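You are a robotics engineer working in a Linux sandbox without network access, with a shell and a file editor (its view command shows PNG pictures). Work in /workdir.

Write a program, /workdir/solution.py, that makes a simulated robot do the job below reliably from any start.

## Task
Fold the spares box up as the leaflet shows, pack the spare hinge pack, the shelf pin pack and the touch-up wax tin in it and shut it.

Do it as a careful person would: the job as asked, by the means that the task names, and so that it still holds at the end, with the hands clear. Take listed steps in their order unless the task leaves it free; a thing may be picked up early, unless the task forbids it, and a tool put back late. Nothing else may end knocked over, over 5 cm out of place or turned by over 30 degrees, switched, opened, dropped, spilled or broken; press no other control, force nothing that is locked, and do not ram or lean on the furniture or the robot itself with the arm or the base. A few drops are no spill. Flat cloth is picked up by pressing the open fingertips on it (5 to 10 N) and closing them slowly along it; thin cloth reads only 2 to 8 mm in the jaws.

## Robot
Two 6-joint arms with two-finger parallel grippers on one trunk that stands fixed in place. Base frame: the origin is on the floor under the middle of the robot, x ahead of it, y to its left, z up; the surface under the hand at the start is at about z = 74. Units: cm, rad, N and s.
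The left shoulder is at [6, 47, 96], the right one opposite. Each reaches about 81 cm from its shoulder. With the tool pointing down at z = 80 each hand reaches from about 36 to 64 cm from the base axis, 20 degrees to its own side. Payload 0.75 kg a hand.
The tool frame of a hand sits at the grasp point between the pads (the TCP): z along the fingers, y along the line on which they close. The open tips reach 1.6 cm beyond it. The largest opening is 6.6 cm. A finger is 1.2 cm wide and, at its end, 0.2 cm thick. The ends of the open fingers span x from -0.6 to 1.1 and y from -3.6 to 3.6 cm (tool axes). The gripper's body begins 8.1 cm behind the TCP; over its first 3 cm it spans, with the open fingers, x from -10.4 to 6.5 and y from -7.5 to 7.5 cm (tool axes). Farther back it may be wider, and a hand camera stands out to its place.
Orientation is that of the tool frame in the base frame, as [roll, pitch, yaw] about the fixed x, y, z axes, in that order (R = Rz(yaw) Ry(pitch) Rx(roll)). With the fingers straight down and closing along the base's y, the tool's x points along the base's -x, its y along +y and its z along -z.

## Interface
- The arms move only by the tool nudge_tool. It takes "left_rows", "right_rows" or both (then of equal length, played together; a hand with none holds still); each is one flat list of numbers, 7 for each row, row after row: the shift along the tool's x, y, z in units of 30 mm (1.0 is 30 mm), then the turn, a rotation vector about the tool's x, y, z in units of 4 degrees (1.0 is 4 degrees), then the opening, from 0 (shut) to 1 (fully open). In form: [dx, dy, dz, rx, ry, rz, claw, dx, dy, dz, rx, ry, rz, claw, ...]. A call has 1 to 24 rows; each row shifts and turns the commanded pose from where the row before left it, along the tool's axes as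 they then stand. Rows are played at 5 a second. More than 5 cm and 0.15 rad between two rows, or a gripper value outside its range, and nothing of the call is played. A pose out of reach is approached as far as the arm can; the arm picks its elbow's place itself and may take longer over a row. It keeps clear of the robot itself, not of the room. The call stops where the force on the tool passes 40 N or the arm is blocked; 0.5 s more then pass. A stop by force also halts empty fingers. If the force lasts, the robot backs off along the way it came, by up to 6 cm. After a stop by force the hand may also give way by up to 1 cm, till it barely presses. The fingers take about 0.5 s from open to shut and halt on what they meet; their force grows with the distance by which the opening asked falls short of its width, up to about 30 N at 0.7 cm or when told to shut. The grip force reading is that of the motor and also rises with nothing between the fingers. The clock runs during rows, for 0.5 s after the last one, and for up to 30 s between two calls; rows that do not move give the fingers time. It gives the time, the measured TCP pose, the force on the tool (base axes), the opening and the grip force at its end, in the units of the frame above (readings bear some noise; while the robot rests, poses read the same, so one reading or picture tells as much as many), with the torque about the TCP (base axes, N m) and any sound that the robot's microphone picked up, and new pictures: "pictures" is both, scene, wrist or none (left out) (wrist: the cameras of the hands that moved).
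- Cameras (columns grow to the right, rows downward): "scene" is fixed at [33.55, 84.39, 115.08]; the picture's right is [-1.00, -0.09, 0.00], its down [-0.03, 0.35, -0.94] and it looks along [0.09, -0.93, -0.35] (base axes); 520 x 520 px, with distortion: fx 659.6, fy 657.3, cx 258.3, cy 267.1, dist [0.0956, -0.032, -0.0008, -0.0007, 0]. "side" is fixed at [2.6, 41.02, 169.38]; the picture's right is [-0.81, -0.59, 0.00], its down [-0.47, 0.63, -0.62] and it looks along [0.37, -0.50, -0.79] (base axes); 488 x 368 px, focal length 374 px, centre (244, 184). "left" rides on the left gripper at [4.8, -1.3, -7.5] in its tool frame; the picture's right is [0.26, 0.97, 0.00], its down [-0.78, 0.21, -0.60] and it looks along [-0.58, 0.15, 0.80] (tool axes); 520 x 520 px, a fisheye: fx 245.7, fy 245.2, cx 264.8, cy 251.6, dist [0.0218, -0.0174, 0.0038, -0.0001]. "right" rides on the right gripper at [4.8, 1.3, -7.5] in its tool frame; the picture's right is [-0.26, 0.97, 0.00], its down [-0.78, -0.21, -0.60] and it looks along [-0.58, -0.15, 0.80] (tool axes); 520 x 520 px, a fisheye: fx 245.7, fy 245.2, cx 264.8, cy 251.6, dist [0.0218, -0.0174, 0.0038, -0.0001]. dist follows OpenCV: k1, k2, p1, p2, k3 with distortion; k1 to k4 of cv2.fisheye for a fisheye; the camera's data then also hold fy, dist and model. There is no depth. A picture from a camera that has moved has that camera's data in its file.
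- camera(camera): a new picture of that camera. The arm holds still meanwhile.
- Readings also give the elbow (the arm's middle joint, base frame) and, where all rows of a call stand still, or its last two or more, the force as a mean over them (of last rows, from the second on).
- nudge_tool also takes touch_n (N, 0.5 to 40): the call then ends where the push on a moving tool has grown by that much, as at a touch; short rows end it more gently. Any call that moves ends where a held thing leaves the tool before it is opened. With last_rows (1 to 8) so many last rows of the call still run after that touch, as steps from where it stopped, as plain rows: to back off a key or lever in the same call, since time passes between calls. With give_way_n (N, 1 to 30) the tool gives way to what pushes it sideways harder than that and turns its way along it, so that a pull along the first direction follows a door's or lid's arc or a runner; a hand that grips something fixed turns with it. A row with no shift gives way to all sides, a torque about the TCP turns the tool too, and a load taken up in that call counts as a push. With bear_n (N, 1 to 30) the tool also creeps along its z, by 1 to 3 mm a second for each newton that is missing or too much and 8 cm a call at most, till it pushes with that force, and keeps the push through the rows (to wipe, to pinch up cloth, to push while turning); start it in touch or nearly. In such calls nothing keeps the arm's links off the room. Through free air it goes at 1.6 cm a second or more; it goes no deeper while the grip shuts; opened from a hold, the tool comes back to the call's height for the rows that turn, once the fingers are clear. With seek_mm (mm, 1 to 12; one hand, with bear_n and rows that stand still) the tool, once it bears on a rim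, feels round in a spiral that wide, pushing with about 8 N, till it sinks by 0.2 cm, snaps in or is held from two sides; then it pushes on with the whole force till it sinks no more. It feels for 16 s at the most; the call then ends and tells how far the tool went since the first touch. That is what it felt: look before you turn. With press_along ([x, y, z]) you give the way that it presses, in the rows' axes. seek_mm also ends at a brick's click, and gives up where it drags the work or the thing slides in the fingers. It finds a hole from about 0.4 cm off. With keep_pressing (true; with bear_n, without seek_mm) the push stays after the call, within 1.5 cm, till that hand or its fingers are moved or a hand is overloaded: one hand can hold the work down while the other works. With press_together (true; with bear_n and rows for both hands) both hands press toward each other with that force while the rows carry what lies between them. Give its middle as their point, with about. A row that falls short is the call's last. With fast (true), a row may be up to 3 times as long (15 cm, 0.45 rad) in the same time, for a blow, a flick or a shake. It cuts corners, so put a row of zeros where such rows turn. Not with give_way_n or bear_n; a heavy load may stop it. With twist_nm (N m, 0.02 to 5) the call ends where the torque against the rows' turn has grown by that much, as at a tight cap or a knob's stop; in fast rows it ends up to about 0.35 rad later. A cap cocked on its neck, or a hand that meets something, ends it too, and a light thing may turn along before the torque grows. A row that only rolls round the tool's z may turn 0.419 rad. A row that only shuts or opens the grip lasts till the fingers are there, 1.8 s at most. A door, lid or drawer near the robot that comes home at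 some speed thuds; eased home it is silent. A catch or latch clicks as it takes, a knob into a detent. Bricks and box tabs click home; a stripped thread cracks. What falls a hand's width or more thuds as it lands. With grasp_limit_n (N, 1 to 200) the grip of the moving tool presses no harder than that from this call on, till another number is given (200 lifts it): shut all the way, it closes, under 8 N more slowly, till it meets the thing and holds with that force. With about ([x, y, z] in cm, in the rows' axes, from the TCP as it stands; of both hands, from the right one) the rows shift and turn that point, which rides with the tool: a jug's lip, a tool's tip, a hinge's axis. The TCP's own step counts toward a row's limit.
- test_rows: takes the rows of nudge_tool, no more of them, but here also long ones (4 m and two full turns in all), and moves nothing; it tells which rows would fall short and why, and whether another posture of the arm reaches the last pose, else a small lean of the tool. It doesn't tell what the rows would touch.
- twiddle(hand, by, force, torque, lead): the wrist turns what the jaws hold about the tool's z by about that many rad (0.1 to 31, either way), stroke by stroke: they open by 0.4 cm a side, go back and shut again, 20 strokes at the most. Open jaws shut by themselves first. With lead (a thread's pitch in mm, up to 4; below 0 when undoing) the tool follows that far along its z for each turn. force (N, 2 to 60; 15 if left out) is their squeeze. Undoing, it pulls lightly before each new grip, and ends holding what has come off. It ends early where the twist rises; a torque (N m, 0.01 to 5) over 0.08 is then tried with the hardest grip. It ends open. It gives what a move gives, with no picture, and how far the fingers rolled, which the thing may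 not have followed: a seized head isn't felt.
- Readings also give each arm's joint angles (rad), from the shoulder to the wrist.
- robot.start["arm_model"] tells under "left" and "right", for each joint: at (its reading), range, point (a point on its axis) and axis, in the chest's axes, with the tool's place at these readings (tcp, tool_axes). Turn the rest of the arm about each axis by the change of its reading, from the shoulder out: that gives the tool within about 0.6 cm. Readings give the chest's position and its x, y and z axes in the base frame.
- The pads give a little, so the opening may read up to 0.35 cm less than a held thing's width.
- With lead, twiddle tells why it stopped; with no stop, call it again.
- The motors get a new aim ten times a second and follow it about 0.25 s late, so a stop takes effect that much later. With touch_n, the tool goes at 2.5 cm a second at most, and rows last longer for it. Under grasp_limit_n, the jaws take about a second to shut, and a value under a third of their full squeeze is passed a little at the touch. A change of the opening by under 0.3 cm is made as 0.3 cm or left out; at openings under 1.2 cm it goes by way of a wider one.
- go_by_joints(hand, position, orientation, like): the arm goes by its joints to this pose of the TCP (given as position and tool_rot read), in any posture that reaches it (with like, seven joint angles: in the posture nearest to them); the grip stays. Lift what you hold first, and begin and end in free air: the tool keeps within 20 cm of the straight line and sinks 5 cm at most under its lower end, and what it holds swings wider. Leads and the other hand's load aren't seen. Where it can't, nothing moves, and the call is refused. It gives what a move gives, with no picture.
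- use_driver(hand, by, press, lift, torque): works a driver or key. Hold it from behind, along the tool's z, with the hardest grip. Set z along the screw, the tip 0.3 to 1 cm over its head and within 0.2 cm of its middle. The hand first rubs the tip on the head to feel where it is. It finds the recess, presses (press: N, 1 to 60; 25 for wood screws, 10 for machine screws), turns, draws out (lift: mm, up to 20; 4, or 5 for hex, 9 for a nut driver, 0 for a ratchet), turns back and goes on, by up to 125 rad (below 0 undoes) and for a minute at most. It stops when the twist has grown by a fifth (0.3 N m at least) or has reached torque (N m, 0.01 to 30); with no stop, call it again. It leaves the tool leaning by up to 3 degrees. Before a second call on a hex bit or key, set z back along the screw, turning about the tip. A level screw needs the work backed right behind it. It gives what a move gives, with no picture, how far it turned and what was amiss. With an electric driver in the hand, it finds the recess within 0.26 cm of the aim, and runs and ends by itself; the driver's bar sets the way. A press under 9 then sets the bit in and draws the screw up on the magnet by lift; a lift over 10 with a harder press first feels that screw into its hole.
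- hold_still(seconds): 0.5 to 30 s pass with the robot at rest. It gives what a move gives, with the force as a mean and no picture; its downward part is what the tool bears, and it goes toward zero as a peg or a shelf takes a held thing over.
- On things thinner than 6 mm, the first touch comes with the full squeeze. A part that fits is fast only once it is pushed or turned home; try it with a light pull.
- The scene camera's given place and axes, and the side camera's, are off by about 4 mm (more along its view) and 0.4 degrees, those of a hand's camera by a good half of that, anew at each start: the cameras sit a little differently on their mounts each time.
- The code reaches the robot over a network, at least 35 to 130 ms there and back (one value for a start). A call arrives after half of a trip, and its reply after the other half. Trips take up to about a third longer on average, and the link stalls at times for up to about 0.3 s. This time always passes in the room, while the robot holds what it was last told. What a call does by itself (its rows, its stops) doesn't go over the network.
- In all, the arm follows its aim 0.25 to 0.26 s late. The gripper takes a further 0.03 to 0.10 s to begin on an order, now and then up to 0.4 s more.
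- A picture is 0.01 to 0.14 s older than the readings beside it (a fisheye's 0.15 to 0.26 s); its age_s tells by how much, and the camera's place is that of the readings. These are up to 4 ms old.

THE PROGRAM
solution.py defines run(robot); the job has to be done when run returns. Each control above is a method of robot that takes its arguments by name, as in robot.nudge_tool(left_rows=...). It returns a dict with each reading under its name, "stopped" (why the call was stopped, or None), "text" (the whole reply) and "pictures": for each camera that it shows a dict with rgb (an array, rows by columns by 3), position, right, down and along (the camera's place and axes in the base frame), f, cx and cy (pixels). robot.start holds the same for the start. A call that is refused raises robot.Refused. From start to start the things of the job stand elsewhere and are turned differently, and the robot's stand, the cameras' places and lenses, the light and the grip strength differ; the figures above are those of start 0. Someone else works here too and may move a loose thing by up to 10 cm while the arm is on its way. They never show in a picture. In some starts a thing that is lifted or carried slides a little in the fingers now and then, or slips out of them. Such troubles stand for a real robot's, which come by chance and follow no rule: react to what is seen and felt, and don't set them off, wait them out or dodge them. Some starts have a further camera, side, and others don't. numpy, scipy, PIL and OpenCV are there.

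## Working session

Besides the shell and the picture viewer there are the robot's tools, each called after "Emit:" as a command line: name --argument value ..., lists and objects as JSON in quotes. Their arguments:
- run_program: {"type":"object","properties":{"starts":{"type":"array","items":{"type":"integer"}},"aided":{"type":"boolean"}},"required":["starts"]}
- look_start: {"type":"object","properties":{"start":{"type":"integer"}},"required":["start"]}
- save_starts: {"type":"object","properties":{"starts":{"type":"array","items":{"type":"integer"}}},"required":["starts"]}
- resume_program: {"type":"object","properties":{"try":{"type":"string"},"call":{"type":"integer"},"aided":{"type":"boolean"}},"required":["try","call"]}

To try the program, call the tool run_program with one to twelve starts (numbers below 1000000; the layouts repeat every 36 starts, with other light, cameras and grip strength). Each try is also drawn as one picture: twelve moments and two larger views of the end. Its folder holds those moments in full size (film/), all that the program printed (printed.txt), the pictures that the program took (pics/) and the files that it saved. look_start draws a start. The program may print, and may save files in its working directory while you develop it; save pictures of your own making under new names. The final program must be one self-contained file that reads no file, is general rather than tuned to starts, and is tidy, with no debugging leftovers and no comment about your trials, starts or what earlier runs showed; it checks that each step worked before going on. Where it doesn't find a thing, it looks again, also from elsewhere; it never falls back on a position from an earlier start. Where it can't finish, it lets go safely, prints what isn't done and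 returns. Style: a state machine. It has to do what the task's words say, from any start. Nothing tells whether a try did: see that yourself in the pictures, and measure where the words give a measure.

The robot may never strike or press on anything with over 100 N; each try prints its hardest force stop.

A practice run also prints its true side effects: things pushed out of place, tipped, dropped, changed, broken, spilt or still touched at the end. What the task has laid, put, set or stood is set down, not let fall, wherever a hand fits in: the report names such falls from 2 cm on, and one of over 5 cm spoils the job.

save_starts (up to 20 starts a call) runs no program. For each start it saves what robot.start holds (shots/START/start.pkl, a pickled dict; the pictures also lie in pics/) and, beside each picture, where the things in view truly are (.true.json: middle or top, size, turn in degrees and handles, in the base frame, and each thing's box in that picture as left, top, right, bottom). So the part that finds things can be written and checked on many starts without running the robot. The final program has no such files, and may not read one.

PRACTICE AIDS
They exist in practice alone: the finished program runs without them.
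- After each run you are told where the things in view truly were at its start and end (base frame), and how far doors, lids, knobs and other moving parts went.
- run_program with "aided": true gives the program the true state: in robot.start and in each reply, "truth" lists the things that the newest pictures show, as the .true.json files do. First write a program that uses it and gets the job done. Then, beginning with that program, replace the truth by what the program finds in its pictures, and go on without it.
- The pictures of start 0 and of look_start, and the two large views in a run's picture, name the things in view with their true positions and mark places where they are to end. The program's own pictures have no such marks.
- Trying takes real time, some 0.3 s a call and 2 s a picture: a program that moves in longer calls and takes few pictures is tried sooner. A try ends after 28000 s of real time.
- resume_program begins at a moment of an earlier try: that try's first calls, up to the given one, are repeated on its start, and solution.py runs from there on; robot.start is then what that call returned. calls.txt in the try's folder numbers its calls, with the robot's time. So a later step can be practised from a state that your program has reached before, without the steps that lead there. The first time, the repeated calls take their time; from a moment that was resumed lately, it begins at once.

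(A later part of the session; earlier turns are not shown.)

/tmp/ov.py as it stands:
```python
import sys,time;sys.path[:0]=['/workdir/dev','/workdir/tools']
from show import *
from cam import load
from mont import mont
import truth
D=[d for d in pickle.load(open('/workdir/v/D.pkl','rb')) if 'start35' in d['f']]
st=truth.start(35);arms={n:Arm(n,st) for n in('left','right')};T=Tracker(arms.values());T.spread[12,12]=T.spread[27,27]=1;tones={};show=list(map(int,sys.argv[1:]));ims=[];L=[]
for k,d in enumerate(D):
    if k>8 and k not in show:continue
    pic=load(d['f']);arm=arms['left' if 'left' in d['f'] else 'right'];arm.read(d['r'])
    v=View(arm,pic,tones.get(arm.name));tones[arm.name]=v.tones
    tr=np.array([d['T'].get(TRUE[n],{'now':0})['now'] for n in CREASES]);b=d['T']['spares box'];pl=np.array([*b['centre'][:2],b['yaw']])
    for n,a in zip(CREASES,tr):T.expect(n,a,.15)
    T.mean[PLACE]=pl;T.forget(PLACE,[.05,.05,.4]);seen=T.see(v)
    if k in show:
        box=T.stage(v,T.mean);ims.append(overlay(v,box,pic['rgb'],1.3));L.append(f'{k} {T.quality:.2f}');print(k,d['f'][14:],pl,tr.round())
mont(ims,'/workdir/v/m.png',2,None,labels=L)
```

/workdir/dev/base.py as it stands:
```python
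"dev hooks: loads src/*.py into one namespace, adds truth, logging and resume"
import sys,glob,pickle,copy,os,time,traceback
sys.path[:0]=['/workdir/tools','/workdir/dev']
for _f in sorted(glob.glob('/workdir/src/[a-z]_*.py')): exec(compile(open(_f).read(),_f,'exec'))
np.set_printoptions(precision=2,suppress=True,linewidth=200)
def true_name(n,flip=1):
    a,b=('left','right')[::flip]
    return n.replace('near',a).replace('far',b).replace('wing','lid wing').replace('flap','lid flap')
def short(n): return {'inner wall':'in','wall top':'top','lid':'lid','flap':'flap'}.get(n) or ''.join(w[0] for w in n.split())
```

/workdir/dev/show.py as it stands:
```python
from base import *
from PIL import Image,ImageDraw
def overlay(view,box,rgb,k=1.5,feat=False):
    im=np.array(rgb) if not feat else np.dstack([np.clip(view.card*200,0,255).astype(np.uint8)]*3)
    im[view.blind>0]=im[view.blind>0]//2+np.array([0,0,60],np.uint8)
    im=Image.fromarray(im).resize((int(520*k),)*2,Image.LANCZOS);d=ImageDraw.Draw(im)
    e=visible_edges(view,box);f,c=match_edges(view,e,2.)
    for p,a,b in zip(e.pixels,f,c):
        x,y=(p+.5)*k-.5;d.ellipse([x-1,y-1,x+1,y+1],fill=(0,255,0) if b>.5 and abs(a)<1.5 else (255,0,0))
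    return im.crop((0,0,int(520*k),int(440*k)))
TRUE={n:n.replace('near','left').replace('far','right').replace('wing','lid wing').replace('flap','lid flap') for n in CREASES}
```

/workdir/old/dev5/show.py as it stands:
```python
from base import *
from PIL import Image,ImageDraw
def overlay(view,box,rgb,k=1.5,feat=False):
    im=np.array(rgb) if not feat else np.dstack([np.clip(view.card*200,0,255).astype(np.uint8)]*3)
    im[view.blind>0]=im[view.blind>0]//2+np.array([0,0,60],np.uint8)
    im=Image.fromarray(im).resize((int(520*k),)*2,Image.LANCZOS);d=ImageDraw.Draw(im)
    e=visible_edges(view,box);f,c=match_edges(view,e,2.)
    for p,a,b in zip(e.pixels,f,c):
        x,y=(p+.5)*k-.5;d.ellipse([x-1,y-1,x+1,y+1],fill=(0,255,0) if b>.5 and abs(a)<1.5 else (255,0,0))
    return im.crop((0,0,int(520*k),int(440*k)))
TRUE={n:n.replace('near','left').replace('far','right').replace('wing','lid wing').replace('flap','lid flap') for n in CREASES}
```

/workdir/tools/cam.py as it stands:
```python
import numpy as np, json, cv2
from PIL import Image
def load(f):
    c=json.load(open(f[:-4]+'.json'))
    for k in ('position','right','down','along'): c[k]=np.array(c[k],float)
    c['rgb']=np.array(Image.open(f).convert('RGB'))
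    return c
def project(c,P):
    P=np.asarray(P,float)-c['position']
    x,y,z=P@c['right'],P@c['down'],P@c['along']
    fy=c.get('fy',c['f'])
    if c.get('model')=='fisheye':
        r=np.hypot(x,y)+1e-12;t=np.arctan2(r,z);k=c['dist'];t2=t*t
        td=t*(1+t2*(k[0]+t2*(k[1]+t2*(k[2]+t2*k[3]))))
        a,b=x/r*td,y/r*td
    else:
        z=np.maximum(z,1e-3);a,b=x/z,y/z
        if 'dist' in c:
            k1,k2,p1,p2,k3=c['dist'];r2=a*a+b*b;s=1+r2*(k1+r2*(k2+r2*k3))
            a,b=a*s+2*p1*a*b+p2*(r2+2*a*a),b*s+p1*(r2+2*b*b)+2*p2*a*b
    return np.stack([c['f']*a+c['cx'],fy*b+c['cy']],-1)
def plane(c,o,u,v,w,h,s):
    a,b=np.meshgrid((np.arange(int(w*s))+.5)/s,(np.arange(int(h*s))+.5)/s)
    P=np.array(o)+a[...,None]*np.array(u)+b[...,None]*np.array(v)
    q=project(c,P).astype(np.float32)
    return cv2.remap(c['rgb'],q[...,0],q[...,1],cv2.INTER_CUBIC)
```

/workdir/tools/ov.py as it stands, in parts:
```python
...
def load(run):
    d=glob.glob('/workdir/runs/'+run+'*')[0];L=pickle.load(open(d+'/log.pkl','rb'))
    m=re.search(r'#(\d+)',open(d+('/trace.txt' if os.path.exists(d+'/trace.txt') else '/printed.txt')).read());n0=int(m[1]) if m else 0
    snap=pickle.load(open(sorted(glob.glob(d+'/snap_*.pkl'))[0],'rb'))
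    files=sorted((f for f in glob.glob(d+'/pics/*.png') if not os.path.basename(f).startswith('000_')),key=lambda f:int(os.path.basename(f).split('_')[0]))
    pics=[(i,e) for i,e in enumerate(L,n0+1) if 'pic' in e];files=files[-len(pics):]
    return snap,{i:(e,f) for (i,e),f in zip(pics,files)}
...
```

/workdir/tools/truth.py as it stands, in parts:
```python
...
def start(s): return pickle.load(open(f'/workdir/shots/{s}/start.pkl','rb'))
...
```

```bash
cd /workdir && cat src/g_job.py; cat dev/drv.py
```

```text
# ---------------------------------------------------------------------------------- the job

SIDES = ["far side", "near side"]
EARS = ["far front ear", "near front ear", "far back ear", "near back ear"]
WINGS = ["far wing", "near wing"]


def reach_berth(box, hand, u, v, camera):
    """Where the hand sets an item down in the box."""
    hand.go(box.hand(u, v, 9, camera, 0, 6), box.hand(u, v, .9, camera, 0, 6))


class Job(Bench):
    """The state machine. Each state checks its own work and gives the next state."""

    def __init__(self, robot):
        super().__init__(robot)
        self.state, self.failed, self.faults = self.survey, None, Counter()

    @property
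    def order(self):
        return [self.survey, self.sides, self.crease_inner_wall, self.ears, self.front_wall, self.back_wall,
                self.lid_flaps, self.pack, self.lift_lid, self.shut, self.tuck, self.check]

    # ------------------------------------------------------------------ taking stock

    def find_blank(self, view):
        """Looks for the flat blank anywhere before the robot, either way round."""
        trials = []
        for flip in (1, -1):
            trial = copy.copy(self.tracker)
            trial.flip, trial.mean = flip, self.tracker.mean.copy()
            trial.mean[PLACE] = 40, -5 * flip, 0
            trial.forget(JITTER, [.06] * 3 + [.002] * 3)
            trial.mean = trial.search(view, 26, 48)
            trials.append((trial.fit(view, trial.mean.copy(), (25, 20, 14, 9, 6, 4)), flip))
        fit, flip = max(trials, key=lambda trial: trial[0].quality)
        if fit.quality > .65:
            self.tracker.flip = flip
            self.tracker.adopt_fit(view, fit)
        return fit.quality > .65

    def map_room(self, views):
        """Finds the table, the leaflet and the items in the pictures from high up."""
        for view in views:
            self.tracker.place_camera(view)
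        box = self.box
        self.edge = find_table_edge(views, box)
        grid = np.array([(x, y, TABLE) for x in range(15, 70) for y in range(-70, 71)])
        self.bare = cKDTree(grid[table_evidence(views, box, grid) < 0])
        self.solids = [PLATFORM, find_leaflet([views[1], views[6]], box)]
        if self.solids[1] is None:
            raise Fault("can't find the leaflet")
        for item in self.items:
            item.error = np.inf
            for view in views:
                item.spot(view)

    def calibrate(self, end):
        """Learns a hand's errors from pictures of the blank in several postures, and from a touch."""
        hand, box = self.hand(end), self.box
        self.park(self.other(hand))
        options = [pose for v in (6 + 14 * end, 6 + 2 * end)
                   for pose, _ in self.vantages(hand, box.at(0, v), 19, (0, 40))]
        joints, chosen = np.array([hand.solve(pose) for pose in options]), [0]
        while len(chosen) < 5:
            chosen.append(np.linalg.norm(joints[:, None] - joints[chosen], axis=2).min(1).argmax())
        for view in self.tour(hand, [options[k] for k in sorted(chosen, key=lambda k: joints[k, 5])], 5):
            self.tracker.see(view, 13)
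        spot = self.box.hand(0, 6 + 17 * end, 6, (0, end))
        self.travel(hand, spot)
        hand.go(raised(spot, 1.4), rest=0)
        hand.go(raised(spot, -.6), step=.3, rest=2)
        self.tracker.touch(hand, TABLE + CARD)
        hand.go(spot, rest=0)

    def survey(self):
        views, found = [], False
        for hand in self.rig.hands:
            hand.anchor()
        for hand in self.rig.hands:
            for view in self.sweep_table(hand):
                views.append(view)
                if found:
                    self.tracker.see(view, 13)
                else:
                    found = self.find_blank(view)
        if not found:
            raise Fault("can't find the blank")
        self.map_room(views)
        for end in (1, -1):
            self.calibrate(end)
        self.map_room(views)
        for item in self.items:
            if item.centre is None:
                self.locate(item)
        return self.sides

    # ------------------------------------------------------------------ folding

    def prise_up(self, act, enough=23):
        """Prises a flat panel up till it stays high enough for a finger to get under it."""
        name = act.details[0]
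        for _ in range(8):
            if self.box[name] > enough:
                return
            self.perform(act)
            self.tracker.expect(name, self.box[name] + 16, 10)
            if PANELS[name].parent == "lid":
                self.tracker.loosen(0, {"back wall": 4, "lid": 2})
            self.look(act.hand, name)
        raise Fault(f"the {name} won't come off the table")

    def fold_to(self, name, least, aim, top, act_for, jostled=()):
        """Overfolds a panel, further each time, till it comes to rest at `least` degrees or more."""
        for _ in range(4):
            act = act_for(top)
            self.perform(act)
            self.tracker.expect(name, aim - 4, 13)
            for other, angle, doubt in jostled:
                self.tracker.expect(other, angle, doubt)
            self.look(act.hand, name)
            if self.box[name] >= least:
                return
            top = min(top + min((aim - self.box[name]) / 2, 10), 168)
        raise Fault(f"the {name} won't stay up")

    def side_acts(self, name, top=152):
        return (Act(prise, self.hand(-1), name, (0, -1), 4), Act(press, self.hand(1), 1, 4, 25),
                Act(fold_over, self.hand(-1), name, (0, 1), -4, 12, top, 20))

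    def sides(self):
        while todo := [name for name in SIDES if self.box[name] < 82]:
            name = min(todo, key=lambda side: self.plan(self.side_acts(side)).cost)
            lift, hold, push = self.side_acts(name)
            self.arrange(*[lift] * (self.box[name] <= 23), hold, push)
            self.prise_up(lift)
            self.arrange(hold, push)
            ears = [(ear, -30, 12) for ear in EARS if PANELS[ear].parent == name]
            with self.holding(hold):
                self.fold_to(name, 82, 92, 150, lambda top: self.side_acts(name, top)[2], ears)
        return self.crease_inner_wall

    def crease_inner_wall(self):
        """Gives the inner wall its first crease while there is still room for the hand."""
        if self.box["inner wall"] <= 17:
            act = Act(prise, self.hand(-1), "inner wall", (-1, 0))
            self.arrange(act)
            self.prise_up(act, 17)
        return self.ears

    def ears(self):
        for name in EARS:
            u, end = np.sign(PANELS[name].crease[:2]).astype(int)
            side, hand = PANELS[name].parent, self.hand(end)
            if self.tracker.doubt(name) > 4:
                self.look(hand, name, here=False)
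            if self.box[name] < 70:
                def sweep(top):
                    return Act(sweep_ear, hand, name, 21 if u > 0 else 12, top)

                hold = Act(clamp, self.other(hand), -end, u, *((6, 25) if end < 0 else (-1.5, 15)))
                self.arrange(hold, sweep(150))
                with self.holding(hold):
                    self.tracker.expect(side, 90, 2)
                    self.tracker.loosen(0, {ear: 6 for ear in EARS if PANELS[ear].parent == side})
                    self.look(hand, name, here=False)
                    self.fold_to(name, 70, 85, 150, sweep)
                self.tracker.loosen(.3, {side: 3})
        return self.front_wall

    def front_wall(self):
        hand = self.hand(-1)
        hold = Act(press, self.hand(1), 1, 3.5, 35)
        lift, crack, roll = (Act(move, hand) for move in (lift_front_wall, break_wall_top, roll_wall_over))

        def work(act, angles, doubts):
            self.perform(act)
            for expectation in zip(WALL, angles, doubts):
                self.tracker.expect(*expectation)

        self.arrange(hold, lift, roll)
        with self.holding(hold):
            if self.box["front wall"] < 15:
                work(lift, (37, 4, min(self.box["inner wall"], 38)), (8, 3, 6))
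                self.look(hand, "front wall")
            if self.box["front wall"] < 60:
                if self.box["wall top"] < 35:
                    work(crack, (22, 56, 25), (8, 12, 6))
                    self.look(hand, "front wall")
                self.rig.clicks = 0
                work(roll, (90, 80, 100), (4, 2, 2))
            for ear in EARS[:2]:
                self.tracker.expect(ear, 90, 1)
            for height, lean in ((3, 14), (2, 16), (3.5, 18), (1.2, 12), (2, -8)):
                if self.rig.clicks >= 2:
                    break
                self.perform(Act(lock_wall, hand, height, lean))
        self.look(hand, "front wall")
        if self.rig.clicks < 1 or abs(self.box["front wall"] - 90) > 8:
            raise Fault("the tabs haven't gone into their slots")
        return self.back_wall

    def back_wall(self):
        """Stands the back wall up, with the flap for a handle."""
        hand = self.hand(1)
        lift, hold = Act(prise, hand, "flap", (-1, 0)), Act(press, self.hand(-1), -1, -2, 25)
        up = Act(raise_back_wall, hand)
        self.arrange(lift, hold, up)
        self.prise_up(lift, 10)
        with self.holding(hold):
            self.perform(up)
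            for expectation in (("back wall", 1, 3), ("lid", 2, 3), ("flap", 30, 10)):
                self.tracker.expect(*expectation)
            self.look(hand, "lid", "flap")
        return self.lid_flaps

    def lid_flaps(self):
        hand, hold = self.hand(1), Act(press, self.hand(-1), -1, 16.2, 30)
        for name, camera, lean, dwell, least, aim, first in (
                *((wing, (0, -1), 12, 15, 84, 91, 144) for wing in WINGS), ("flap", (-1, 0), 0, 0, 58, 68, 128)):
            def push(top):
                return Act(fold_over, hand, name, camera, 0, lean, top, dwell)

            if self.box[name] < least:
                lift = Act(prise, hand, name, (-1, 0) if name == "flap" else (0, 1))
                self.arrange(*[lift] * (self.box[name] <= 23), hold, push(first))
                self.prise_up(lift)
                self.arrange(hold, push(first))
                with self.holding(hold):
                    self.tracker.expect("back wall", 0, 1)
                    self.tracker.expect("lid", 0, 1)
                    self.fold_to(name, least, aim, first, push)
                self.tracker.loosen(.2, {"back wall": 2, "lid": 2})
        return self.pack

    # ------------------------------------------------------------------ packing and shutting

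    def pack(self):
        for item in self.items:
            if item in self.packed:
                continue
            self.locate(item)
            hand = self.nearest(item)
            if self.grasps(item, hand)[0].R[2, 2] > -.999:
                self.put_aside(item)
                self.locate(item)
            end = -1 if hand is self.hand(-1) else 1
            berth = Act(reach_berth, hand, *item.berth, (0, end))
            self.arrange(berth)
            self.look(hand, here=False)
            with self.in_hand(item, hand):
                goal = berth.poses(self.box)[-1]
                self.carry(item, hand, goal._replace(p=hand.aim.p[2] * Z + goal.p * (1, 1, 0) + CARD * Z, w=0))
            if not self.sight(item, self.picture(hand)):
                self.locate(item)
            if (np.abs(self.box.local(item.points())) > (9.4, 8.3, 5.2)).any():
                raise Fault(f"the {item.name} isn't in the box")
            self.packed.add(item)
        return self.lift_lid

    def lift_lid(self):
        """Gives the lid its crease, which also leaves its end off the table."""
        hand = self.hand(1)
        hold, lift = Act(press, self.hand(-1), -1, 11.6, 28), Act(crease_lid, hand)
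        for _ in range(3):
            if lid_section(self.box)[2] > 7.5 and self.box["lid"] > 7:
                return self.shut
            self.arrange(hold, lift)
            with self.holding(hold):
                self.tracker.expect("back wall", 0, 1)
                self.perform(lift)
            self.tracker.expect("back wall", 3, 3)
            self.tracker.expect("lid", 18, 8)
            self.look(hand, "lid", here=False)
        raise Fault("the lid won't come off the table")

    def shut(self):
        """Brings the lid most of the way over, with the box held down by its front wall."""
        front, back = self.hand(-1), self.hand(1)
        braces = [Act(press, front, -1, -8.75, 42, 12, 0, 5.5)] * (lid_gap(self.box) > 55)
        over = Act(bring_lid_over, back, 45)
        self.arrange(*braces, over, Act(tuck_reach, front))
        for brace in braces:
            self.perform(brace)
            self.holders.add(front)
        self.perform(over)
        self.holders = {back}
        if braces:
            back.wait(15)
            front.bear(0 * Z)
            front.go(*(self.box.hand(0, v, z, (0, 1), 42) for v, z in ((-9.5, 7), (-15, 9))), step=1.)
        for name in EARS[2:]:
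            self.tracker.expect(name, 90, 1)
        return self.tuck

    def lower_lid(self, box, asked, gap):
        """Eases the lid to this gap with the hand astride its fold. Gives the gap that was asked for it."""
        front, back, wanted = self.hand(-1), self.hand(1), gap
        for _ in range(3):
            back.play([astride_fold(box, g) for g in span(asked, wanted, 3)], rest=3)
            asked = wanted
            self.tracker.expect("back wall", 90, 2)
            self.tracker.expect("lid", 90 - gap, 7)
            self.tracker.loosen(.4, {"flap": 6})
            self.look(front, "lid", "flap", here=False)
            if abs(lid_gap(self.box) - gap) < 2.5:
                break
            wanted = min(wanted + gap - lid_gap(self.box), gap + 10)
        return asked

    def tuck(self):
        """With the lid nearly down, pushes the flap inside the front wall and presses the lid home."""
        front, back = self.hand(-1), self.hand(1)
        held, asked = self.box, 45
        for attempt in range(3):
            asked = self.lower_lid(held, asked, 28)
            box, gap, flap = self.box, lid_gap(self.box), self.box["flap"]
            short = gap - asked
            self.travel(front, raised(box.hand(0, -17, 0, (0, 1), 45), 11))
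            front.go(on_flap(box, gap, flap - 22, 3.1), step=1.)
            front.load = box.way(0, 6 + 2 * attempt)
            front.play([on_flap(box, np.interp(angle, (flap, 108), (gap, gap - 2)), angle, 3.1)
                        for angle in span(flap - 22, 108, 7)], rest=2)
            gaps = span(gap, 10, 1.6)
            self.rig.play({back: [astride_fold(held, g - short) for g in gaps],
                           front: [on_flap(box, min(g, gap - 2), 108, np.interp(g, (10, 17), (1.6, 3.1)))
                                   for g in gaps]}, rest=2)
            asked = 10 - short
            front.relax()
            front.shift(box.way(0, -7, 2.5), step=.8)
            if self.flap_is_in():
                break
        else:
            raise Fault("the flap won't go in")
        back.play([astride_fold(held, g - short) for g in span(10, 2, 2)])
        self.tracker.expect("lid", 92 - self.box["back wall"], 3)
        self.travel(front, Act(press_home, front).poses(self.box)[0])
        press_home(self.box, front)
        back.shift(box.way(0, .8, 1), step=.5, rest=0)
        back.shift(9 * Z, step=1., rest=0)
        self.holders.clear()
        return self.check

    def flap_is_in(self):
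        """Looks whether the flap's edge has been left on or before the front wall."""
        for expectation in (("back wall", 88, 2), ("lid", 81, 5), ("flap", 88, 15)):
            self.tracker.expect(*expectation)
        self.tracker.loosen(.7, {})
        self.look(self.hand(-1), "lid", here=False)
        _, v, z = self.box.local(self.box.folded(np.array([[0, 34.65, CARD / 2]])))[0]
        if v < -8.8 or z > 5.2:
            return False
        self.tracker.expect("flap", 88, 3)
        return True

    def check(self):
        """Makes sure that the lid stays level with the hands off it."""
        front = self.hand(-1)
        for attempt in range(3):
            self.tracker.expect("back wall", 88, 2)
            self.tracker.expect("lid", 90, 10)
            self.tracker.loosen(.7, {})
            front.wait(10)
            self.look(front, "lid", here=False)
            if not 2 < lid_gap(self.box) < 12 or attempt == 2:
                break
            self.perform(Act(press_home, front, .4 * (attempt + 1)))
        if lid_gap(self.box) > 5:
            raise Fault("the lid hasn't stayed shut")
        for hand in self.rig.hands:
            self.park(hand)

    # ------------------------------------------------------------------ running

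    def recover(self):
        """Frees the hands and finds the box again, then takes the work up where it failed."""
        self.holders.clear()
        for hand in sorted(self.rig.hands, key=lambda hand: hand.load[2], reverse=True):
            self.free(hand)
        if self.faults[self.failed] > 4 or self.faults.total() > 16:
            return self.give_up
        if self.failed != self.survey:
            self.tracker.loosen(1, {})
            self.look(self.hand(1), here=False)
            for name in CREASES:
                if self.tracker.doubt(name) > 8:
                    with suppress(Fault):
                        self.look(self.hand(1 if PANELS[name].crease[1] > 0 else -1), name, here=False)
        return self.lift_lid if self.failed in (self.shut, self.tuck, self.check) else self.failed

    def give_up(self):
        names = [state.__name__.replace("_", " ") for state in self.order[self.order.index(self.failed):]]
        print("Not done:", ", ".join(names))
        for hand in self.rig.hands:
            with suppress(Fault):
                self.park(hand)

    def step(self):
        try:
            self.state = self.state()
        except Fault as fault:
            print(f"{self.state.__name__}: {fault}")
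            if self.state != self.recover:
                self.failed = self.state
            self.faults[self.failed] += 1
            self.state = self.recover


def run(robot):
    job = Job(robot)
    while job.state:
        job.step()
"dev driver: runs the job with truth printed beside the estimates"
from base import *
import base
LOUD=False
def trace(*a):
    if LOUD: print(*a)
    with open('trace.txt','a') as f: print(*a,file=f)
class Spy:
    def __init__(s,robot): s.robot=robot;s.start=robot.start;s.Refused=robot.Refused;s.n=0;s.pics=0;s.T={};s.log=[];s.note(robot.start);s.time=robot.start['time_s']
    def note(s,r):
        s.fresh=set()
        for t in r.get('truth') or []: n=t['name'].replace('spares box ','');s.T[n]=t;s.fresh.add(n)
    def __getattr__(s,name):
        f=getattr(s.robot,name)
        def call(**kw):
            if s.log and 'arms' in s.log[-1] and hasattr(base,'JOB'):
                for h in base.JOB.rig.hands: s.log[-1]['arms'][h.name].update(aim=h.aim,command=h.command)
            r=f(**kw);s.n+=1;s.note(r);s.time=r.get('time_s',s.time)
            s.log.append(dict(kind=name,time=s.time,T=dict(s.T),r={k:v for k,v in r.items() if k not in('pictures','truth')}));return r
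        return call
class Dev(Job):
    quiet=False
    def say(s,*a):
        trace(f'#{s.rig.robot.n}',*a)
    def versus(s,names=None):
        spy=s.rig.robot;box=s.box;out=[]
        for n in CREASES:
            t=spy.T.get(true_name(n,box.flip));e=box[n]
            if t is None: 
                if n in (names or ()):out.append(f'{short(n)}={e:.0f}')
            elif n in (names or ()) or (names is None and abs(t['now'])>1.5) or (abs(e-t['now'])>8 and true_name(n,box.flip) in spy.fresh and s.tracker.doubt(n)<4):
                out.append(f"{short(n)}={e:.0f}/{t['now']:.0f}"+('' if true_name(n,box.flip) in spy.fresh else '?'))
        t=spy.T.get('spares box')
        return ' '.join(out)+' @%.1f,%.1f,%.0f'%tuple(box.place)+(' e%.1f,%.1f,%.0f'%(box.place[0]-t['centre'][0],box.place[1]-t['centre'][1],(box.place[2]-t['yaw']+90)%180-90) if t else '')
    def look(s,hand,*names,**k):
        n=s.npics
        try: Job.look(s,hand,*names,**k)
        finally: s.say('  look',hand.name[0],f'{s.npics-n}p q{s.tracker.quality:.2f}',s.versus(names))
    npics=0
    def picture(s,hand):
        s.npics+=1;v=Job.picture(s,hand);spy=s.rig.robot
        spy.log[-1]['pic']=dict(hand=hand.name,joints=hand.angles,width=hand.width,mean=s.tracker.mean.copy(),spread=s.tracker.spread.copy(),flip=s.tracker.flip,tones=v.tones);return v
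    def perform(s,act):
        s.say(act.move.__name__,act.hand.name[0],*[np.round(d,1) if not isinstance(d,str) else d for d in act.details[:1 if act.move in(prise,slide,drag) else 0]]);Job.perform(s,act)
    def step(s):
        state=s.state
        def spied():
            try: return state()
            except Fault as e:
                s.say('FAULT',str(e)[:150],[f'{x.name}:{x.lineno}' for x in traceback.extract_tb(e.__traceback__)[1:]]);raise
        class W:
            __name__=state.__name__
            def __call__(w): s.state=state;return spied()
        s.state=W();Job.step(s)
    def put_aside(s,item): s.say('aside',item.name);Job.put_aside(s,item)
    def sight(s,item,view):
        r=Job.sight(s,item,view);t=s.rig.robot.T.get(item.name)
        s.say('  sight',item.name.split()[-2],'%.2f'%item.error,*([item.centre[:2]-t['centre'][:2],round((item.yaw-t['yaw']+90)%180-90)] if t and item.centre is not None else []),'' if item.lying==item.size else item.lying);return r
    def snapshot(s):
        spy=s.rig.robot;d=dict(s.__dict__);d['state']=s.state.__name__;d['failed']=None;d['faults']=Counter();s.rig.robot=None;s.rig.reading={k:v for k,v in s.rig.reading.items() if k not in('pictures','truth')}
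        d['views']={h:copy.copy(v) for h,v in s.views.items()}
        for v in d['views'].values(): v.colour=v.card=None
        pickle.dump(d,open(f'snap_{spy.n:04d}_{d["state"]}.pkl','wb'));s.rig.robot=spy
def drive(robot,FROM=None,until=None,cls=Dev):
    global LOUD
    spy=Spy(robot);LOUD=robot.start['time_s']>0
    if robot.start['time_s']>0:
        j=cls.__new__(cls);f=glob.glob(f'/workdir/runs/{FROM[0]}*/snap_{FROM[1]:04d}_*.pkl')[0];j.__dict__.update(pickle.load(open(f,'rb')));j.rig.robot=spy;j.state=getattr(j,FROM[2] if len(FROM)>2 and FROM[2] else j.state);spy.n=FROM[1];j.failed=None;j.faults=Counter()
    else: j=cls(spy)
    base.JOB=j
    try:
        while j.state and j.state.__name__!=until:
            name=j.state.__name__;t=time.time();trace(f'== {name} #{spy.n} t={spy.time:.0f}',j.versus() if j.edge else '')
            if j.edge and name not in('recover','give_up'):j.snapshot()
            j.step()
        if j.state:j.snapshot()
        trace('END',j.versus(),spy.n,j.npics);print('END',spy.n,j.npics,'gap %.0f'%lid_gap(j.box))
    except Exception as e: print('EXC',repr(e)[:200],[f'{x.name}:{x.lineno}' for x in traceback.extract_tb(e.__traceback__)[1:]])
    finally: pickle.dump(spy.log,open('log.pkl','wb'))
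    return j
def resume(robot,run,call,cls=Dev):
    spy=Spy(robot);j=cls.__new__(cls);f=glob.glob(f'/workdir/runs/{run}*/snap_{call:04d}_*.pkl')[0];j.__dict__.update(pickle.load(open(f,'rb')));j.rig.robot=spy;j.state=getattr(j,j.state);spy.n=call;j.failed=None;j.faults=Counter()
    base.JOB=j;return j
def tru(name):
    j=base.JOB;t=j.rig.robot.T.get(true_name(name,j.box.flip));return t['now'] if t else np.nan
def force(hand):
    return np.array([e for e in base.JOB.rig.robot.log if hand.name+'_force' in e['r']][-1]['r'][hand.name+'_force'])
_take=Rig.take
def take(s,reply):
    _take(s,reply)
    if hasattr(s.robot,'log'): s.robot.log[-1]['arms']={h.name:dict(aim=h.aim,pose=h.pose,command=h.command,reported=h.reported,load=h.load,trim=h.trim,q=h.angles,offset=h.offset,stand=h.stand,heading=h.heading,meant=h.meant) for h in s.hands}
Rig.take=take
def short(n):
    return {'far wing':'fW','near wing':'nW','flap':'flap','lid':'lid','inner wall':'in','wall top':'top'}.get(n) or ''.join(w[0] for w in n.split())
```

```bash
cd /workdir && sed -n '/== front_wall/,$p' runs/071_start32/trace.txt | cut -c1-220 | head -40; cat dev/paper.py; cat tools/reg.py; python3 - <<'E'
import pickle,numpy as np
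s=pickle.load(open('shots/0/start.pkl','rb'))
print(np.round(s['arm_model']['left']['range'],2))
E
```

```text
== front_wall #521 t=1036 top=0/5 in=41/37 ns=90/90 nfe=88/87 nbe=87/87 fs=87/86? ffe=88/86? fbe=87/87 @41.5,-3.2,1 e0.8,0.3,-0
#521 press l
#530 lift_front_wall r
#542   look r 1p q0.81 fw=35/34 @41.4,-3.2,0 e0.7,0.3,0
#542 break_wall_top r
#548 FAULT the right hand can't reach [ 41.5 -16.7  75.5] ['front_wall:191', 'work:180', 'perform:44', 'perform:214', 'break_wall_top:177', 'go:246', 'play:243', 'play:333', 'solve:173']
== recover #548 t=1086 fw=35/32 top=3/69 in=33/22 ns=90/90 nfe=87/87 nbe=87/87 fs=87/86 ffe=87/86 fbe=87/87 @41.4,-3.2,0 e0.7,0.3,0
#558   look l 1p q0.91  @41.3,-3.3,1 e0.6,0.2,1
#585   look r 8p q0.88 top=3/34 @41.3,-3.3,1 e0.6,0.2,1
#617   look r 8p q0.90 in=33/32 @41.3,-3.3,1 e0.6,0.2,1
== front_wall #617 t=1239 fw=34/32 top=3/34 in=33/32 ns=90/90 nfe=87/87 nbe=87/87 fs=86/86 ffe=87/86 fbe=87/87 @41.3,-3.3,1 e0.6,0.2,1
#617 press l
#624 break_wall_top r
#630   look r 1p q0.65  @41.3,-3.2,1 e0.6,0.3,1
#634 FAULT the right hand can't reach [ 41.5 -16.7  75.5] ['front_wall:191', 'work:180', 'perform:44', 'perform:214', 'break_wall_top:177', 'go:246', 'play:243', 'play:333', 'solve:173']
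== recover #634 t=1271 fw=34/33 top=3/73 in=33/14 ns=90/90 nfe=87/87 nbe=88/87 fs=86/86 ffe=87/86 fbe=87/87 @41.3,-3.2,1 e0.6,0.3,1
#644   look l 1p q0.91  @41.4,-3.4,1 e0.6,0.2,1
#673   look r 8p q0.90 top=3/35 @41.4,-3.3,1 e0.6,0.3,1
#705   look r 8p q0.91 in=33/28 @41.4,-3.3,1 e0.6,0.3,1
== front_wall #705 t=1433 fw=35/32 top=3/35 in=33/28 ns=90/90 nfe=87/87 nbe=88/87 fs=86/86 ffe=87/86 fbe=87/87 @41.4,-3.3,1 e0.6,0.3,1
#705 press l
#712 break_wall_top r
#718 FAULT the right hand can't reach [ 41.7 -16.8  75.5] ['front_wall:191', 'work:180', 'perform:44', 'perform:214', 'break_wall_top:177', 'go:246', 'play:243', 'play:333', 'solve:173']
== recover #718 t=1457 fw=35/29 top=3/78 in=33/11 ns=90/90 nfe=87/87 nbe=88/87 fs=86/86 ffe=87/86 fbe=87/87 @41.5,-3.2,1 e0.6,0.4,-0
#728   look l 1p q0.91  @41.6,-3.4,1 e0.7,0.2,-0
#757   look r 8p q0.90 top=3/38 @41.6,-3.4,1 e0.7,0.2,-0
#789   look r 8p q0.90 in=33/28 @41.6,-3.4,1 e0.7,0.2,-0
== front_wall #789 t=1616 fw=34/32 top=3/38 in=33/28 ns=90/90 nfe=87/87 nbe=88/87 fs=86/86 ffe=87/86 fbe=87/87 @41.6,-3.4,1 e0.7,0.2,-0
#789 press l
#796 break_wall_top r
#802   look r 1p q0.69  @41.6,-3.3,1 e0.7,0.3,-0
#806 FAULT the right hand can't reach [ 41.8 -16.9  75.5] ['front_wall:191', 'work:180', 'perform:44', 'perform:214', 'break_wall_top:177', 'go:246', 'play:243', 'play:333', 'solve:173']
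== recover #806 t=1648 fw=34/29 top=3/79 in=33/11 ns=89/90 nfe=87/87 nbe=88/87 fs=86/86 ffe=87/86 fbe=87/87 @41.6,-3.3,1 e0.7,0.2,-0
#816   look l 1p q0.91  @41.6,-3.3,1 e0.7,0.2,0
#843   look r 8p q0.89 top=3/40 @41.6,-3.3,1 e0.7,0.2,0
#875   look r 8p q0.90 in=33/26 @41.6,-3.3,1 e0.7,0.2,0
== front_wall #875 t=1802 fw=34/31 top=3/40 in=33/26 ns=89/90 nfe=87/87 nbe=87/87 fs=86/86 ffe=87/86 fbe=87/87 @41.6,-3.3,1 e0.7,0.2,0
#875 press l
#882 break_wall_top r
#888 FAULT the right hand can't reach [ 41.9 -16.7  75.5] ['front_wall:191', 'work:180', 'perform:44', 'perform:214', 'break_wall_top:177', 'go:246', 'play:243', 'play:333', 'solve:173']
"paper run from a snapshot: perfect tracking, the box does what is expected. python3 dev/paper.py RUNDIR [call] [until]"
import sys;sys.path[:0]=['/workdir/dev']
from drv import *
import drv,base
drv.trace=print
class Fake:
    Refused=RuntimeError;n=0;T={};fresh=set();time=0;rows=0
    def hold_still(s,seconds): s.time+=seconds;s.n+=1
    def __init__(s): s.log=[{}]
def play(s,paths,rest=1,carrying=False,**o):
    n=max(map(len,paths.values()))+rest;s.robot.n+=(n+23)//24;s.robot.time+=n*.2+.7*((n+23)//24)
    for arm,path in paths.items():
        full=glide(arm.aim,path,3,6.7)
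        for p in full:
            q=arm.solve(p)
            pts=hand_points([p])
            for k,sol in enumerate(JOB.solids):
                g=sol.gap(pts)[0]
                if g<0: JOB.warn(f'hits solid {k} {g:.1f}')
            if pts[:,2].min()<TABLE-.7: JOB.warn('under table %.1f'%pts[:,2].min())
            if JOB.other(arm) not in paths:
                d=cKDTree(hand_points([JOB.other(arm).pose])).query(pts)[0].min()
                if d<1.5: JOB.warn(f'hands {d:.1f}')
        arm.angles=q-arm.offset;arm.aim=path[-1];arm.width=path[-1].w if path[-1].w>0 else min(arm.width,JOB.held)
        if 'grasp_limit_n' in o and o['grasp_limit_n']==10: arm.width=5.6;arm.squeeze=8
Rig.play=play;Rig.take=lambda s,r:None
def see(s,view,reach=0):
    s.quality=1;s.forget(ANGLES,1);s.forget(PLACE,.1);return True
Tracker.see=see
class Paper(Dev):
    held=0.;warned=None
    def warn(s,m):
        k=(s.doing,m.split()[:-1])
        if k!=s.warned: print('   !!',s.doing,m)
        s.warned=k
    def picture(s,hand):
        s.npics+=1;hand.play([hand.aim],rest=2);s.rig.robot.n+=1;v=s.views[hand].imagined(hand.aim);return v
    def look(s,hand,*names,**k): Job.look(s,hand,*names,**k)
    def perform(s,act):
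        s.doing=act.move.__name__;t=time.time()
        if VERB or act.move in(slide,drag):s.say(act.move.__name__,act.hand.name[0],*[np.round(d,1) if not isinstance(d,str) else d for d in act.details[:3]])
        Job.perform(s,act);s.doing='after '+s.doing
        if act.move is lock_wall:s.rig.clicks+=2
    def sight(s,item,view): item.error=.1;return True
    def pick(s,item,hand): s.held=item.lying[1];s.doing='pick';Job.pick(s,item,hand);s.held=0
    def carry(s,item,hand,goal): s.held=item.lying[1];s.doing='carry';Job.carry(s,item,hand,goal);s.held=0
    def snapshot(s):pass
VERB='-v' in sys.argv;args=[a for a in sys.argv[1:] if a!='-v']
def paper(d,call=None,until=None):
    global JOB
    f=sorted(glob.glob(f'/workdir/runs/{d}*/snap_{int(call):04d}_*.pkl' if call else f'/workdir/runs/{d}*/snap_*.pkl'))[0]
    j=JOB=Paper.__new__(Paper);j.__dict__.update(pickle.load(open(f,'rb')));j.rig.robot=Fake();j.state=getattr(j,j.state);j.doing='';t0=time.time()
    print(f[14:],np.round(j.box.place,1))
    try:
        while j.state and j.state.__name__!=until:
            name=j.state.__name__;t=time.time();j.state=j.state()
            if VERB:print('==',name,'done #%d t=%.0f cpu %.1f'%(j.rig.robot.n,j.rig.robot.time,time.time()-t))
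    except Fault as e: print('   FAULT in',name,e,[f'{x.name}:{x.lineno}' for x in traceback.extract_tb(e.__traceback__)[1:]])
    print('   end #%d t=%.0f pics %d cpu %.0f'%(j.rig.robot.n,j.rig.robot.time,j.npics,time.time()-t0),np.round(j.box.place,1));return j
if __name__=='__main__': paper(*args)
"python3 tools/reg.py RUN... : refit all logged pictures from their logged priors"
import sys;sys.path[:0]=['/workdir/tools']
from ov import *
for run in sys.argv[1:]:
    snap,P=load(run);Q=[];E=[];A=[];bad=[]
    for c,(e,f) in P.items():
        tr,v,rgb=rebuild(snap,e,f)
        if tr.spread[30,30]>50 or 'spares box' not in e['T']: continue
        ok=tr.see(v);Q.append(tr.quality);b=tr.box;t=e['T']['spares box']
        if ok:
            E.append([b.place[0]-t['centre'][0],b.place[1]-t['centre'][1],(b.place[2]-t['yaw']+90)%180-90])
            errs=[b[n]-e['T'][true_name(n,b.flip)]['now'] for n in CREASES if true_name(n,b.flip) in e['T'] and tr.doubt(n)<2 and n not in('wall top','inner wall')];A+=errs
        else: bad.append(f'{c}:{tr.quality:.2f}')
    print(run,len(Q),'q %.2f'%np.mean(Q),'sd',np.std(E,0),'angles rms %.1f'%np.sqrt(np.mean(np.square(A))),'bad',*bad)
[[-3.05  3.05]
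 [-1.82  1.22]
 [ 0.    0.  ]
 [ 0.03  3.11]
 [-3.05  3.05]
 [-1.83  2.2 ]
 [-3.05  3.05]]
```

```bash
cd /workdir && cut -c1-170 runs/071_start21/trace.txt; cat tools/ov.py
```

```text
== survey #0 t=0 
== sides #77 t=149  @43.7,-14.9,0 e0.3,0.5,0
#77 drag r [ 41.2 -10.    0.3]
#90   look r 1p q0.92  @42.4,-10.7,-0 e0.2,0.5,1
#90 prise r near side
#111   look r 2p q0.90 ns=19/20 @42.4,-10.8,-1 e0.3,0.5,0
#111 prise r near side
#127   look r 1p q0.87 ns=41/40 @43.0,-10.6,-0 e0.2,0.5,1
#127 press l
#137 fold_over r
#153   look r 1p q0.84 ns=92/92 @43.1,-10.7,-0 e0.2,0.3,1
#157 slide r [ 38.2 -10.   -4. ]
#171   look r 1p q0.78  @38.3,-9.7,-4 e0.1,0.6,0
#171 prise r far side
#194   look r 3p q0.92 fs=23/24 @37.7,-9.9,-5 e0.2,0.5,0
#194 press l
#205 fold_over r
#226   look r 2p q0.73 fs=87/88 @37.5,-10.2,-6 e0.2,0.3,0
== crease_inner_wall #228 t=479 ns=91/89 nfe=-30/-29 nbe=-28/-29 fs=87/88 ffe=-15/-13 fbe=-30/-13 @37.5,-10.2,-6 e0.2,0.4,0
#228 prise r inner wall
#246   look r 1p q0.82 in=19/22 @37.6,-9.5,-5 e0.2,0.3,0
== ears #246 t=513 top=0/2 in=19/22 ns=91/89 nfe=-30/-29 nbe=-28/-29 fs=87/88 ffe=-15/-13 fbe=-30/-13 @37.6,-9.5,-5 e0.2,0.3,0
#246 slide r [ 36.8 -10.    4. ]
#258   look r 1p q0.73  @36.7,-9.8,4 e0.1,0.5,1
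#258 clamp l
#272   look r 1p q0.86 ffe=-14/-13 @36.8,-10.1,4 e0.2,0.3,1
#272 sweep_ear r
#287   look r 2p q0.84 ffe=87/86 @36.8,-10.1,4 e0.2,0.3,1
#290 clamp l
#302   look r 1p q0.88 nfe=-30/-29 @36.7,-10.3,3 e0.3,0.3,0
#302 sweep_ear r
#319   look r 2p q0.87 nfe=85/83 @36.7,-10.4,3 e0.2,0.3,0
#322 clamp r
#336   look l 1p q0.86 fbe=-12/-12 @36.8,-10.4,3 e0.3,0.3,0
#336 sweep_ear l
#346   look l 1p q0.86  @36.8,-10.4,3 e0.3,0.3,0
#356   look l 1p q0.72 fbe=85/86 @36.8,-10.3,3 e0.2,0.3,-0
#359 clamp r
#372   look l 1p q0.82 nbe=-23/-23 @36.8,-10.2,3 e0.4,0.3,-0
#372 sweep_ear l
#389   look l 2p q0.82 nbe=86/86 @36.8,-10.1,3 e0.3,0.3,0
== front_wall #392 t=844 top=0/2 in=23/21? ns=90/90 nfe=85/83 nbe=86/86 fs=89/88? ffe=86/85 fbe=85/86 @36.8,-10.1,3 e0.3,0.4,0
#392 press l
#401 lift_front_wall r
#413   look r 1p q0.69 fw=36/35 @36.8,-10.2,2 e0.4,0.4,0
#413 break_wall_top r
#437   look r 5p q0.79 fw=22/23 @36.7,-10.1,2 e0.2,0.5,0
#437 FAULT can't make out the front wall ['front_wall:192', 'look:37', 'look:200']
== recover #437 t=934 fw=22/23 top=56/62 in=25/17 ns=88/86 nfe=83/83 nbe=87/86 fs=87/87 ffe=85/85 fbe=86/85 @36.7,-10.1,2 e0.2,0.5,0
#445   look l 1p q0.89  @36.7,-10.3,3 e0.2,0.3,1
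#463   look r 5p q0.87 fw=23/23 @36.7,-10.2,3 e0.2,0.4,1
#492   look r 8p q0.89 top=56/62? @36.7,-10.2,3 e0.2,0.4,1
== front_wall #492 t=1046 fw=24/23? top=56/62? in=25/17 ns=87/86 nfe=84/83 nbe=87/86 fs=87/87 ffe=86/85 fbe=86/85 @36.7,-10.2,3 e0.2,0.4,1
#492 press l
#499 roll_wall_over r
#505   look r 1p q0.85  @36.7,-10.2,3 e0.2,0.4,1
#530   look r 2p q0.86 fw=91/90 @36.8,-10.3,3 e0.3,0.4,1
== back_wall #530 t=1109 fw=91/90 top=80/80 in=100/99 ns=88/90 nfe=90/90 nbe=87/86 fs=88/90 ffe=90/90 fbe=86/85 @36.8,-10.3,3 e0.3,0.4,1
#530 slide r [ 33.  -8. -20.]
#544   look r 2p q0.75  @32.7,-8.2,-20 e0.1,0.3,0
#544 prise l flap
#561   look l 2p q0.77 flap=2/0? @33.0,-7.4,-19 e0.3,0.4,1
#561 prise l flap
#577   look l 2p q0.78 flap=3/1? @33.1,-6.7,-19 e0.3,0.3,0
#577 prise l flap
#593   look l 2p q0.80 flap=3/0? @33.2,-5.9,-19 e0.3,0.3,0
#593 prise l flap
#608   look l 1p q0.85 flap=21/22 @33.1,-6.7,-19 e0.4,0.4,0
#608 press r
#617 raise_back_wall l
#634   look l 1p q0.84 lid=-0/-0? flap=21/22 @33.2,-6.6,-19 e0.3,0.2,0
== lid_flaps #636 t=1329 fw=90/90 top=78/81 in=100/98 bw=2/3? flap=21/22 ns=90/90 nfe=90/90 nbe=85/86 fs=90/90 ffe=90/90 fbe=85/86 @33.2,-6.6,-19 e0.4,0.3,0
#636 aside touch-up wax tin
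#641   sight wax 0.07 [0.12 0.36] 87 
#644   sight wax 0.07 [-0.01  0.34] 86 
#652 slide r [ 36. -10.  -4.]
#664   look r 1p q0.73  @36.1,-10.1,-4 e0.2,0.3,-0
#664 prise l far wing
#685   look l 1p q0.76 fW=23/23 @35.5,-10.2,-1 e0.4,0.3,1
#685 press r
#694 fold_over l
#716   look l 3p q0.63 fW=91/91 @35.7,-10.0,1 e0.4,0.3,1
#719 slide r [38.2 -6.  -4. ]
#730   look r 1p q0.68  @38.4,-6.0,-4 e0.2,0.3,0
#730 prise l near wing
#750   look l 2p q0.87 nW=19/20 @38.2,-6.6,-8 e0.3,0.4,0
#750 prise l near wing
#766   look l 1p q0.88 nW=43/42 @38.8,-7.1,-10 e0.2,0.4,0
#766 press r
#775 fold_over l
#789   look l 1p q0.86 nW=86/86 @38.8,-7.2,-10 e0.2,0.3,-0
#792 prise l flap
#812   look l 1p q0.82 flap=50/50 @39.0,-7.8,-10 e0.3,0.5,-0
#812 press r
#821 fold_over l
#835   look l 1p q0.83 flap=65/64 @39.0,-7.9,-10 e0.4,0.4,-0
== pack #837 t=1722 fw=90/90? top=75/83 in=100/96 bw=-0/3 flap=65/64 ns=90/90 nW=85/86 nfe=90/90? nbe=85/85 fs=90/90 fW=91/91 ffe=90/90? fbe=85/85 @39.0,-7.9,-10 e0.4,0.5
#842   sight hinge 0.18 [0.34 0.46] 0 
#845   look r 1p q0.84  @38.9,-8.0,-10 e0.3,0.4,0
#848   sight hinge 0.09 [0.52 0.47] 0 
#860   sight hinge 0.04 [0.29 0.54] 1 
#863   sight pin 0.10 [0.45 0.61] 1 
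#863 aside shelf pin pack
#866   sight pin 0.08 [0.45 0.57] 0 
#870   sight pin 0.07 [0.43 0.54] 0 
#881   sight pin 0.06 [0.57 0.51] 0 
#884   look r 1p q0.84  @38.8,-8.0,-10 e0.2,0.4,0
#887   sight pin 0.05 [0.54 0.52] -1 
#901   sight pin 0.07 [0.27 0.45] 0 
#905   sight wax 0.09 [-0.08  0.11] 63 
#905 slide r [38.2 -4.   0. ]
#917   look r 1p q0.77  @38.6,-3.8,-1 e0.2,0.5,0
#921   look l 1p q0.72  @38.6,-3.9,-1 e0.2,0.4,0
#924   sight wax 0.08 [-0.13  0.21] -59 
#936   sight wax 0.08 [0.27 0.12] 8 
== lift_lid #936 t=1900 fw=90/90 top=75/83 in=100/96 bw=3/4 flap=64/64? ns=90/90 nW=85/86 nfe=90/90 nbe=85/85 fs=90/90 fW=91/91? ffe=90/90 fbe=85/85 @38.6,-3.9,-1 e0.2,0.
#936 press r
#945 crease_lid l
#967   look l 2p q0.88 lid=23/25 @38.6,-3.8,-1 e0.2,0.4,0
== shut #967 t=1968 fw=90/90 top=75/83 in=100/96 lid=23/25 flap=65/64? ns=90/90 nW=86/86 nfe=90/90 nbe=85/85 fs=89/90 fW=91/91? ffe=90/90? fbe=85/85 @38.6,-3.8,-1 e0.2,0.
#967 press r
#976 bring_lid_over l
== tuck #988 t=2029 fw=90/90 top=74/84 in=100/96 bw=2/82 lid=23/58 flap=65/64 ns=90/90? nW=86/88 nfe=90/90? nbe=90/89 fs=89/90? fW=91/90 ffe=90/90 fbe=90/89 @38.7,-3.9,-0
#1001   look r 3p q0.69 lid=55/56 flap=66/65 @38.5,-4.6,-4 e0.2,0.3,-0
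#1005   look r 1p q0.70 lid=55/55 flap=66/65 @38.6,-4.6,-4 e0.3,0.3,0
#1009   look r 1p q0.72 lid=59/59 flap=65/65 @38.5,-4.6,-4 e0.2,0.4,-0
#1019   look r 1p q0.84 lid=70/65 @38.9,-5.3,-4 e0.3,0.1,1
#1033   look r 3p q0.66 lid=55/57 flap=66/65 @38.7,-4.9,-4 e0.2,0.4,1
#1037   look r 1p q0.76 lid=67/69 flap=66/65 @38.7,-4.8,-4 e0.2,0.5,1
#1041   look r 1p q0.73 lid=64/66 flap=67/65 @38.7,-4.8,-4 e0.2,0.5,1
#1051   look r 1p q0.87 lid=84/84 @38.8,-4.8,-4 e0.3,0.5,1
== check #1061 t=2255 fw=89/90 top=75/84 in=100/95 bw=87/88 lid=5/95 flap=88/85 ns=90/90? nW=87/88? nfe=90/90 nbe=90/90 fs=89/89? fW=91/90 ffe=90/90 fbe=90/90 @38.8,-4.8,
#1066   look r 1p q0.89 lid=90/95 @38.7,-4.9,-5 e0.1,0.4,0
END fw=89/90 top=75/84 in=100/95 bw=89/88 lid=90/95 flap=88/85 ns=90/90 nW=87/88 nfe=90/90 nbe=90/90 fs=89/90? fW=91/90? ffe=90/90 fbe=90/90? @38.7,-4.9,-5 e0.1,0.4,0 106
"python3 tools/ov.py RUN call... : refit logged pictures, draw overlays to v/ov.png"
import sys,json;sys.path[:0]=['/workdir/dev']
from drv import *
from show import overlay,Image
def load(run):
    d=glob.glob('/workdir/runs/'+run+'*')[0];L=pickle.load(open(d+'/log.pkl','rb'))
    m=re.search(r'#(\d+)',open(d+('/trace.txt' if os.path.exists(d+'/trace.txt') else '/printed.txt')).read());n0=int(m[1]) if m else 0
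    snap=pickle.load(open(sorted(glob.glob(d+'/snap_*.pkl'))[0],'rb'))
    files=sorted((f for f in glob.glob(d+'/pics/*.png') if not os.path.basename(f).startswith('000_')),key=lambda f:int(os.path.basename(f).split('_')[0]))
    pics=[(i,e) for i,e in enumerate(L,n0+1) if 'pic' in e];files=files[-len(pics):]
    return snap,{i:(e,f) for (i,e),f in zip(pics,files)}
def rebuild(snap,e,f):
    p=e['pic'];tr=snap['tracker'];tr.flip=p['flip'];tr.adopt(p['mean'].copy(),p['spread'].copy())
    arm=tr.arms[p['hand']=='right'];arm.angles=p['joints'];arm.width=p['width']
    pic=json.load(open(f[:-3]+'json'));pic['rgb']=np.array(Image.open(f).convert('RGB'));pic['position']=np.array(pic['position'])
    return tr,View(arm,pic,p['tones']),pic['rgb']
def versus(tr,e,names=None):
    T=e['T'];b=tr.box;t=T['spares box']
    return ' '.join(f"{short(n)}={b[n]:.0f}({tr.doubt(n):.0f})/{T[true_name(n,b.flip)]['now']:.0f}" for n in CREASES if true_name(n,b.flip) in T and (abs(b[n]-T[true_name(n,b.flip)]['now'])>2.5 or tr.doubt(n)>3))+' e%.1f,%.1f,%.0f'%(b.place[0]-t['centre'][0],b.place[1]-t['centre'][1],(b.place[2]-t['yaw']+90)%180-90)
if __name__=='__main__':
    snap,P=load(sys.argv[1]);ims=[]
    if len(sys.argv)<3: print(list(P))
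    for c in sys.argv[2:]:
        e,f=P[int(c)];tr,v,rgb=rebuild(snap,e,f);ok=tr.see(v,13);print(c,ok,'q%.2f'%tr.quality,versus(tr,e))
        ims.append(overlay(v,tr.stage(v,tr.mean),rgb,1.2 if len(sys.argv)<5 else .95))
    if ims:
        n=min(3,len(ims));w,h=ims[0].size;S=Image.new('RGB',(w*n,h*((len(ims)+n-1)//n)))
        for k,im in enumerate(ims):S.paste(im,(k%n*w,k//n*h))
        S.save('/workdir/v/ov.png')
```

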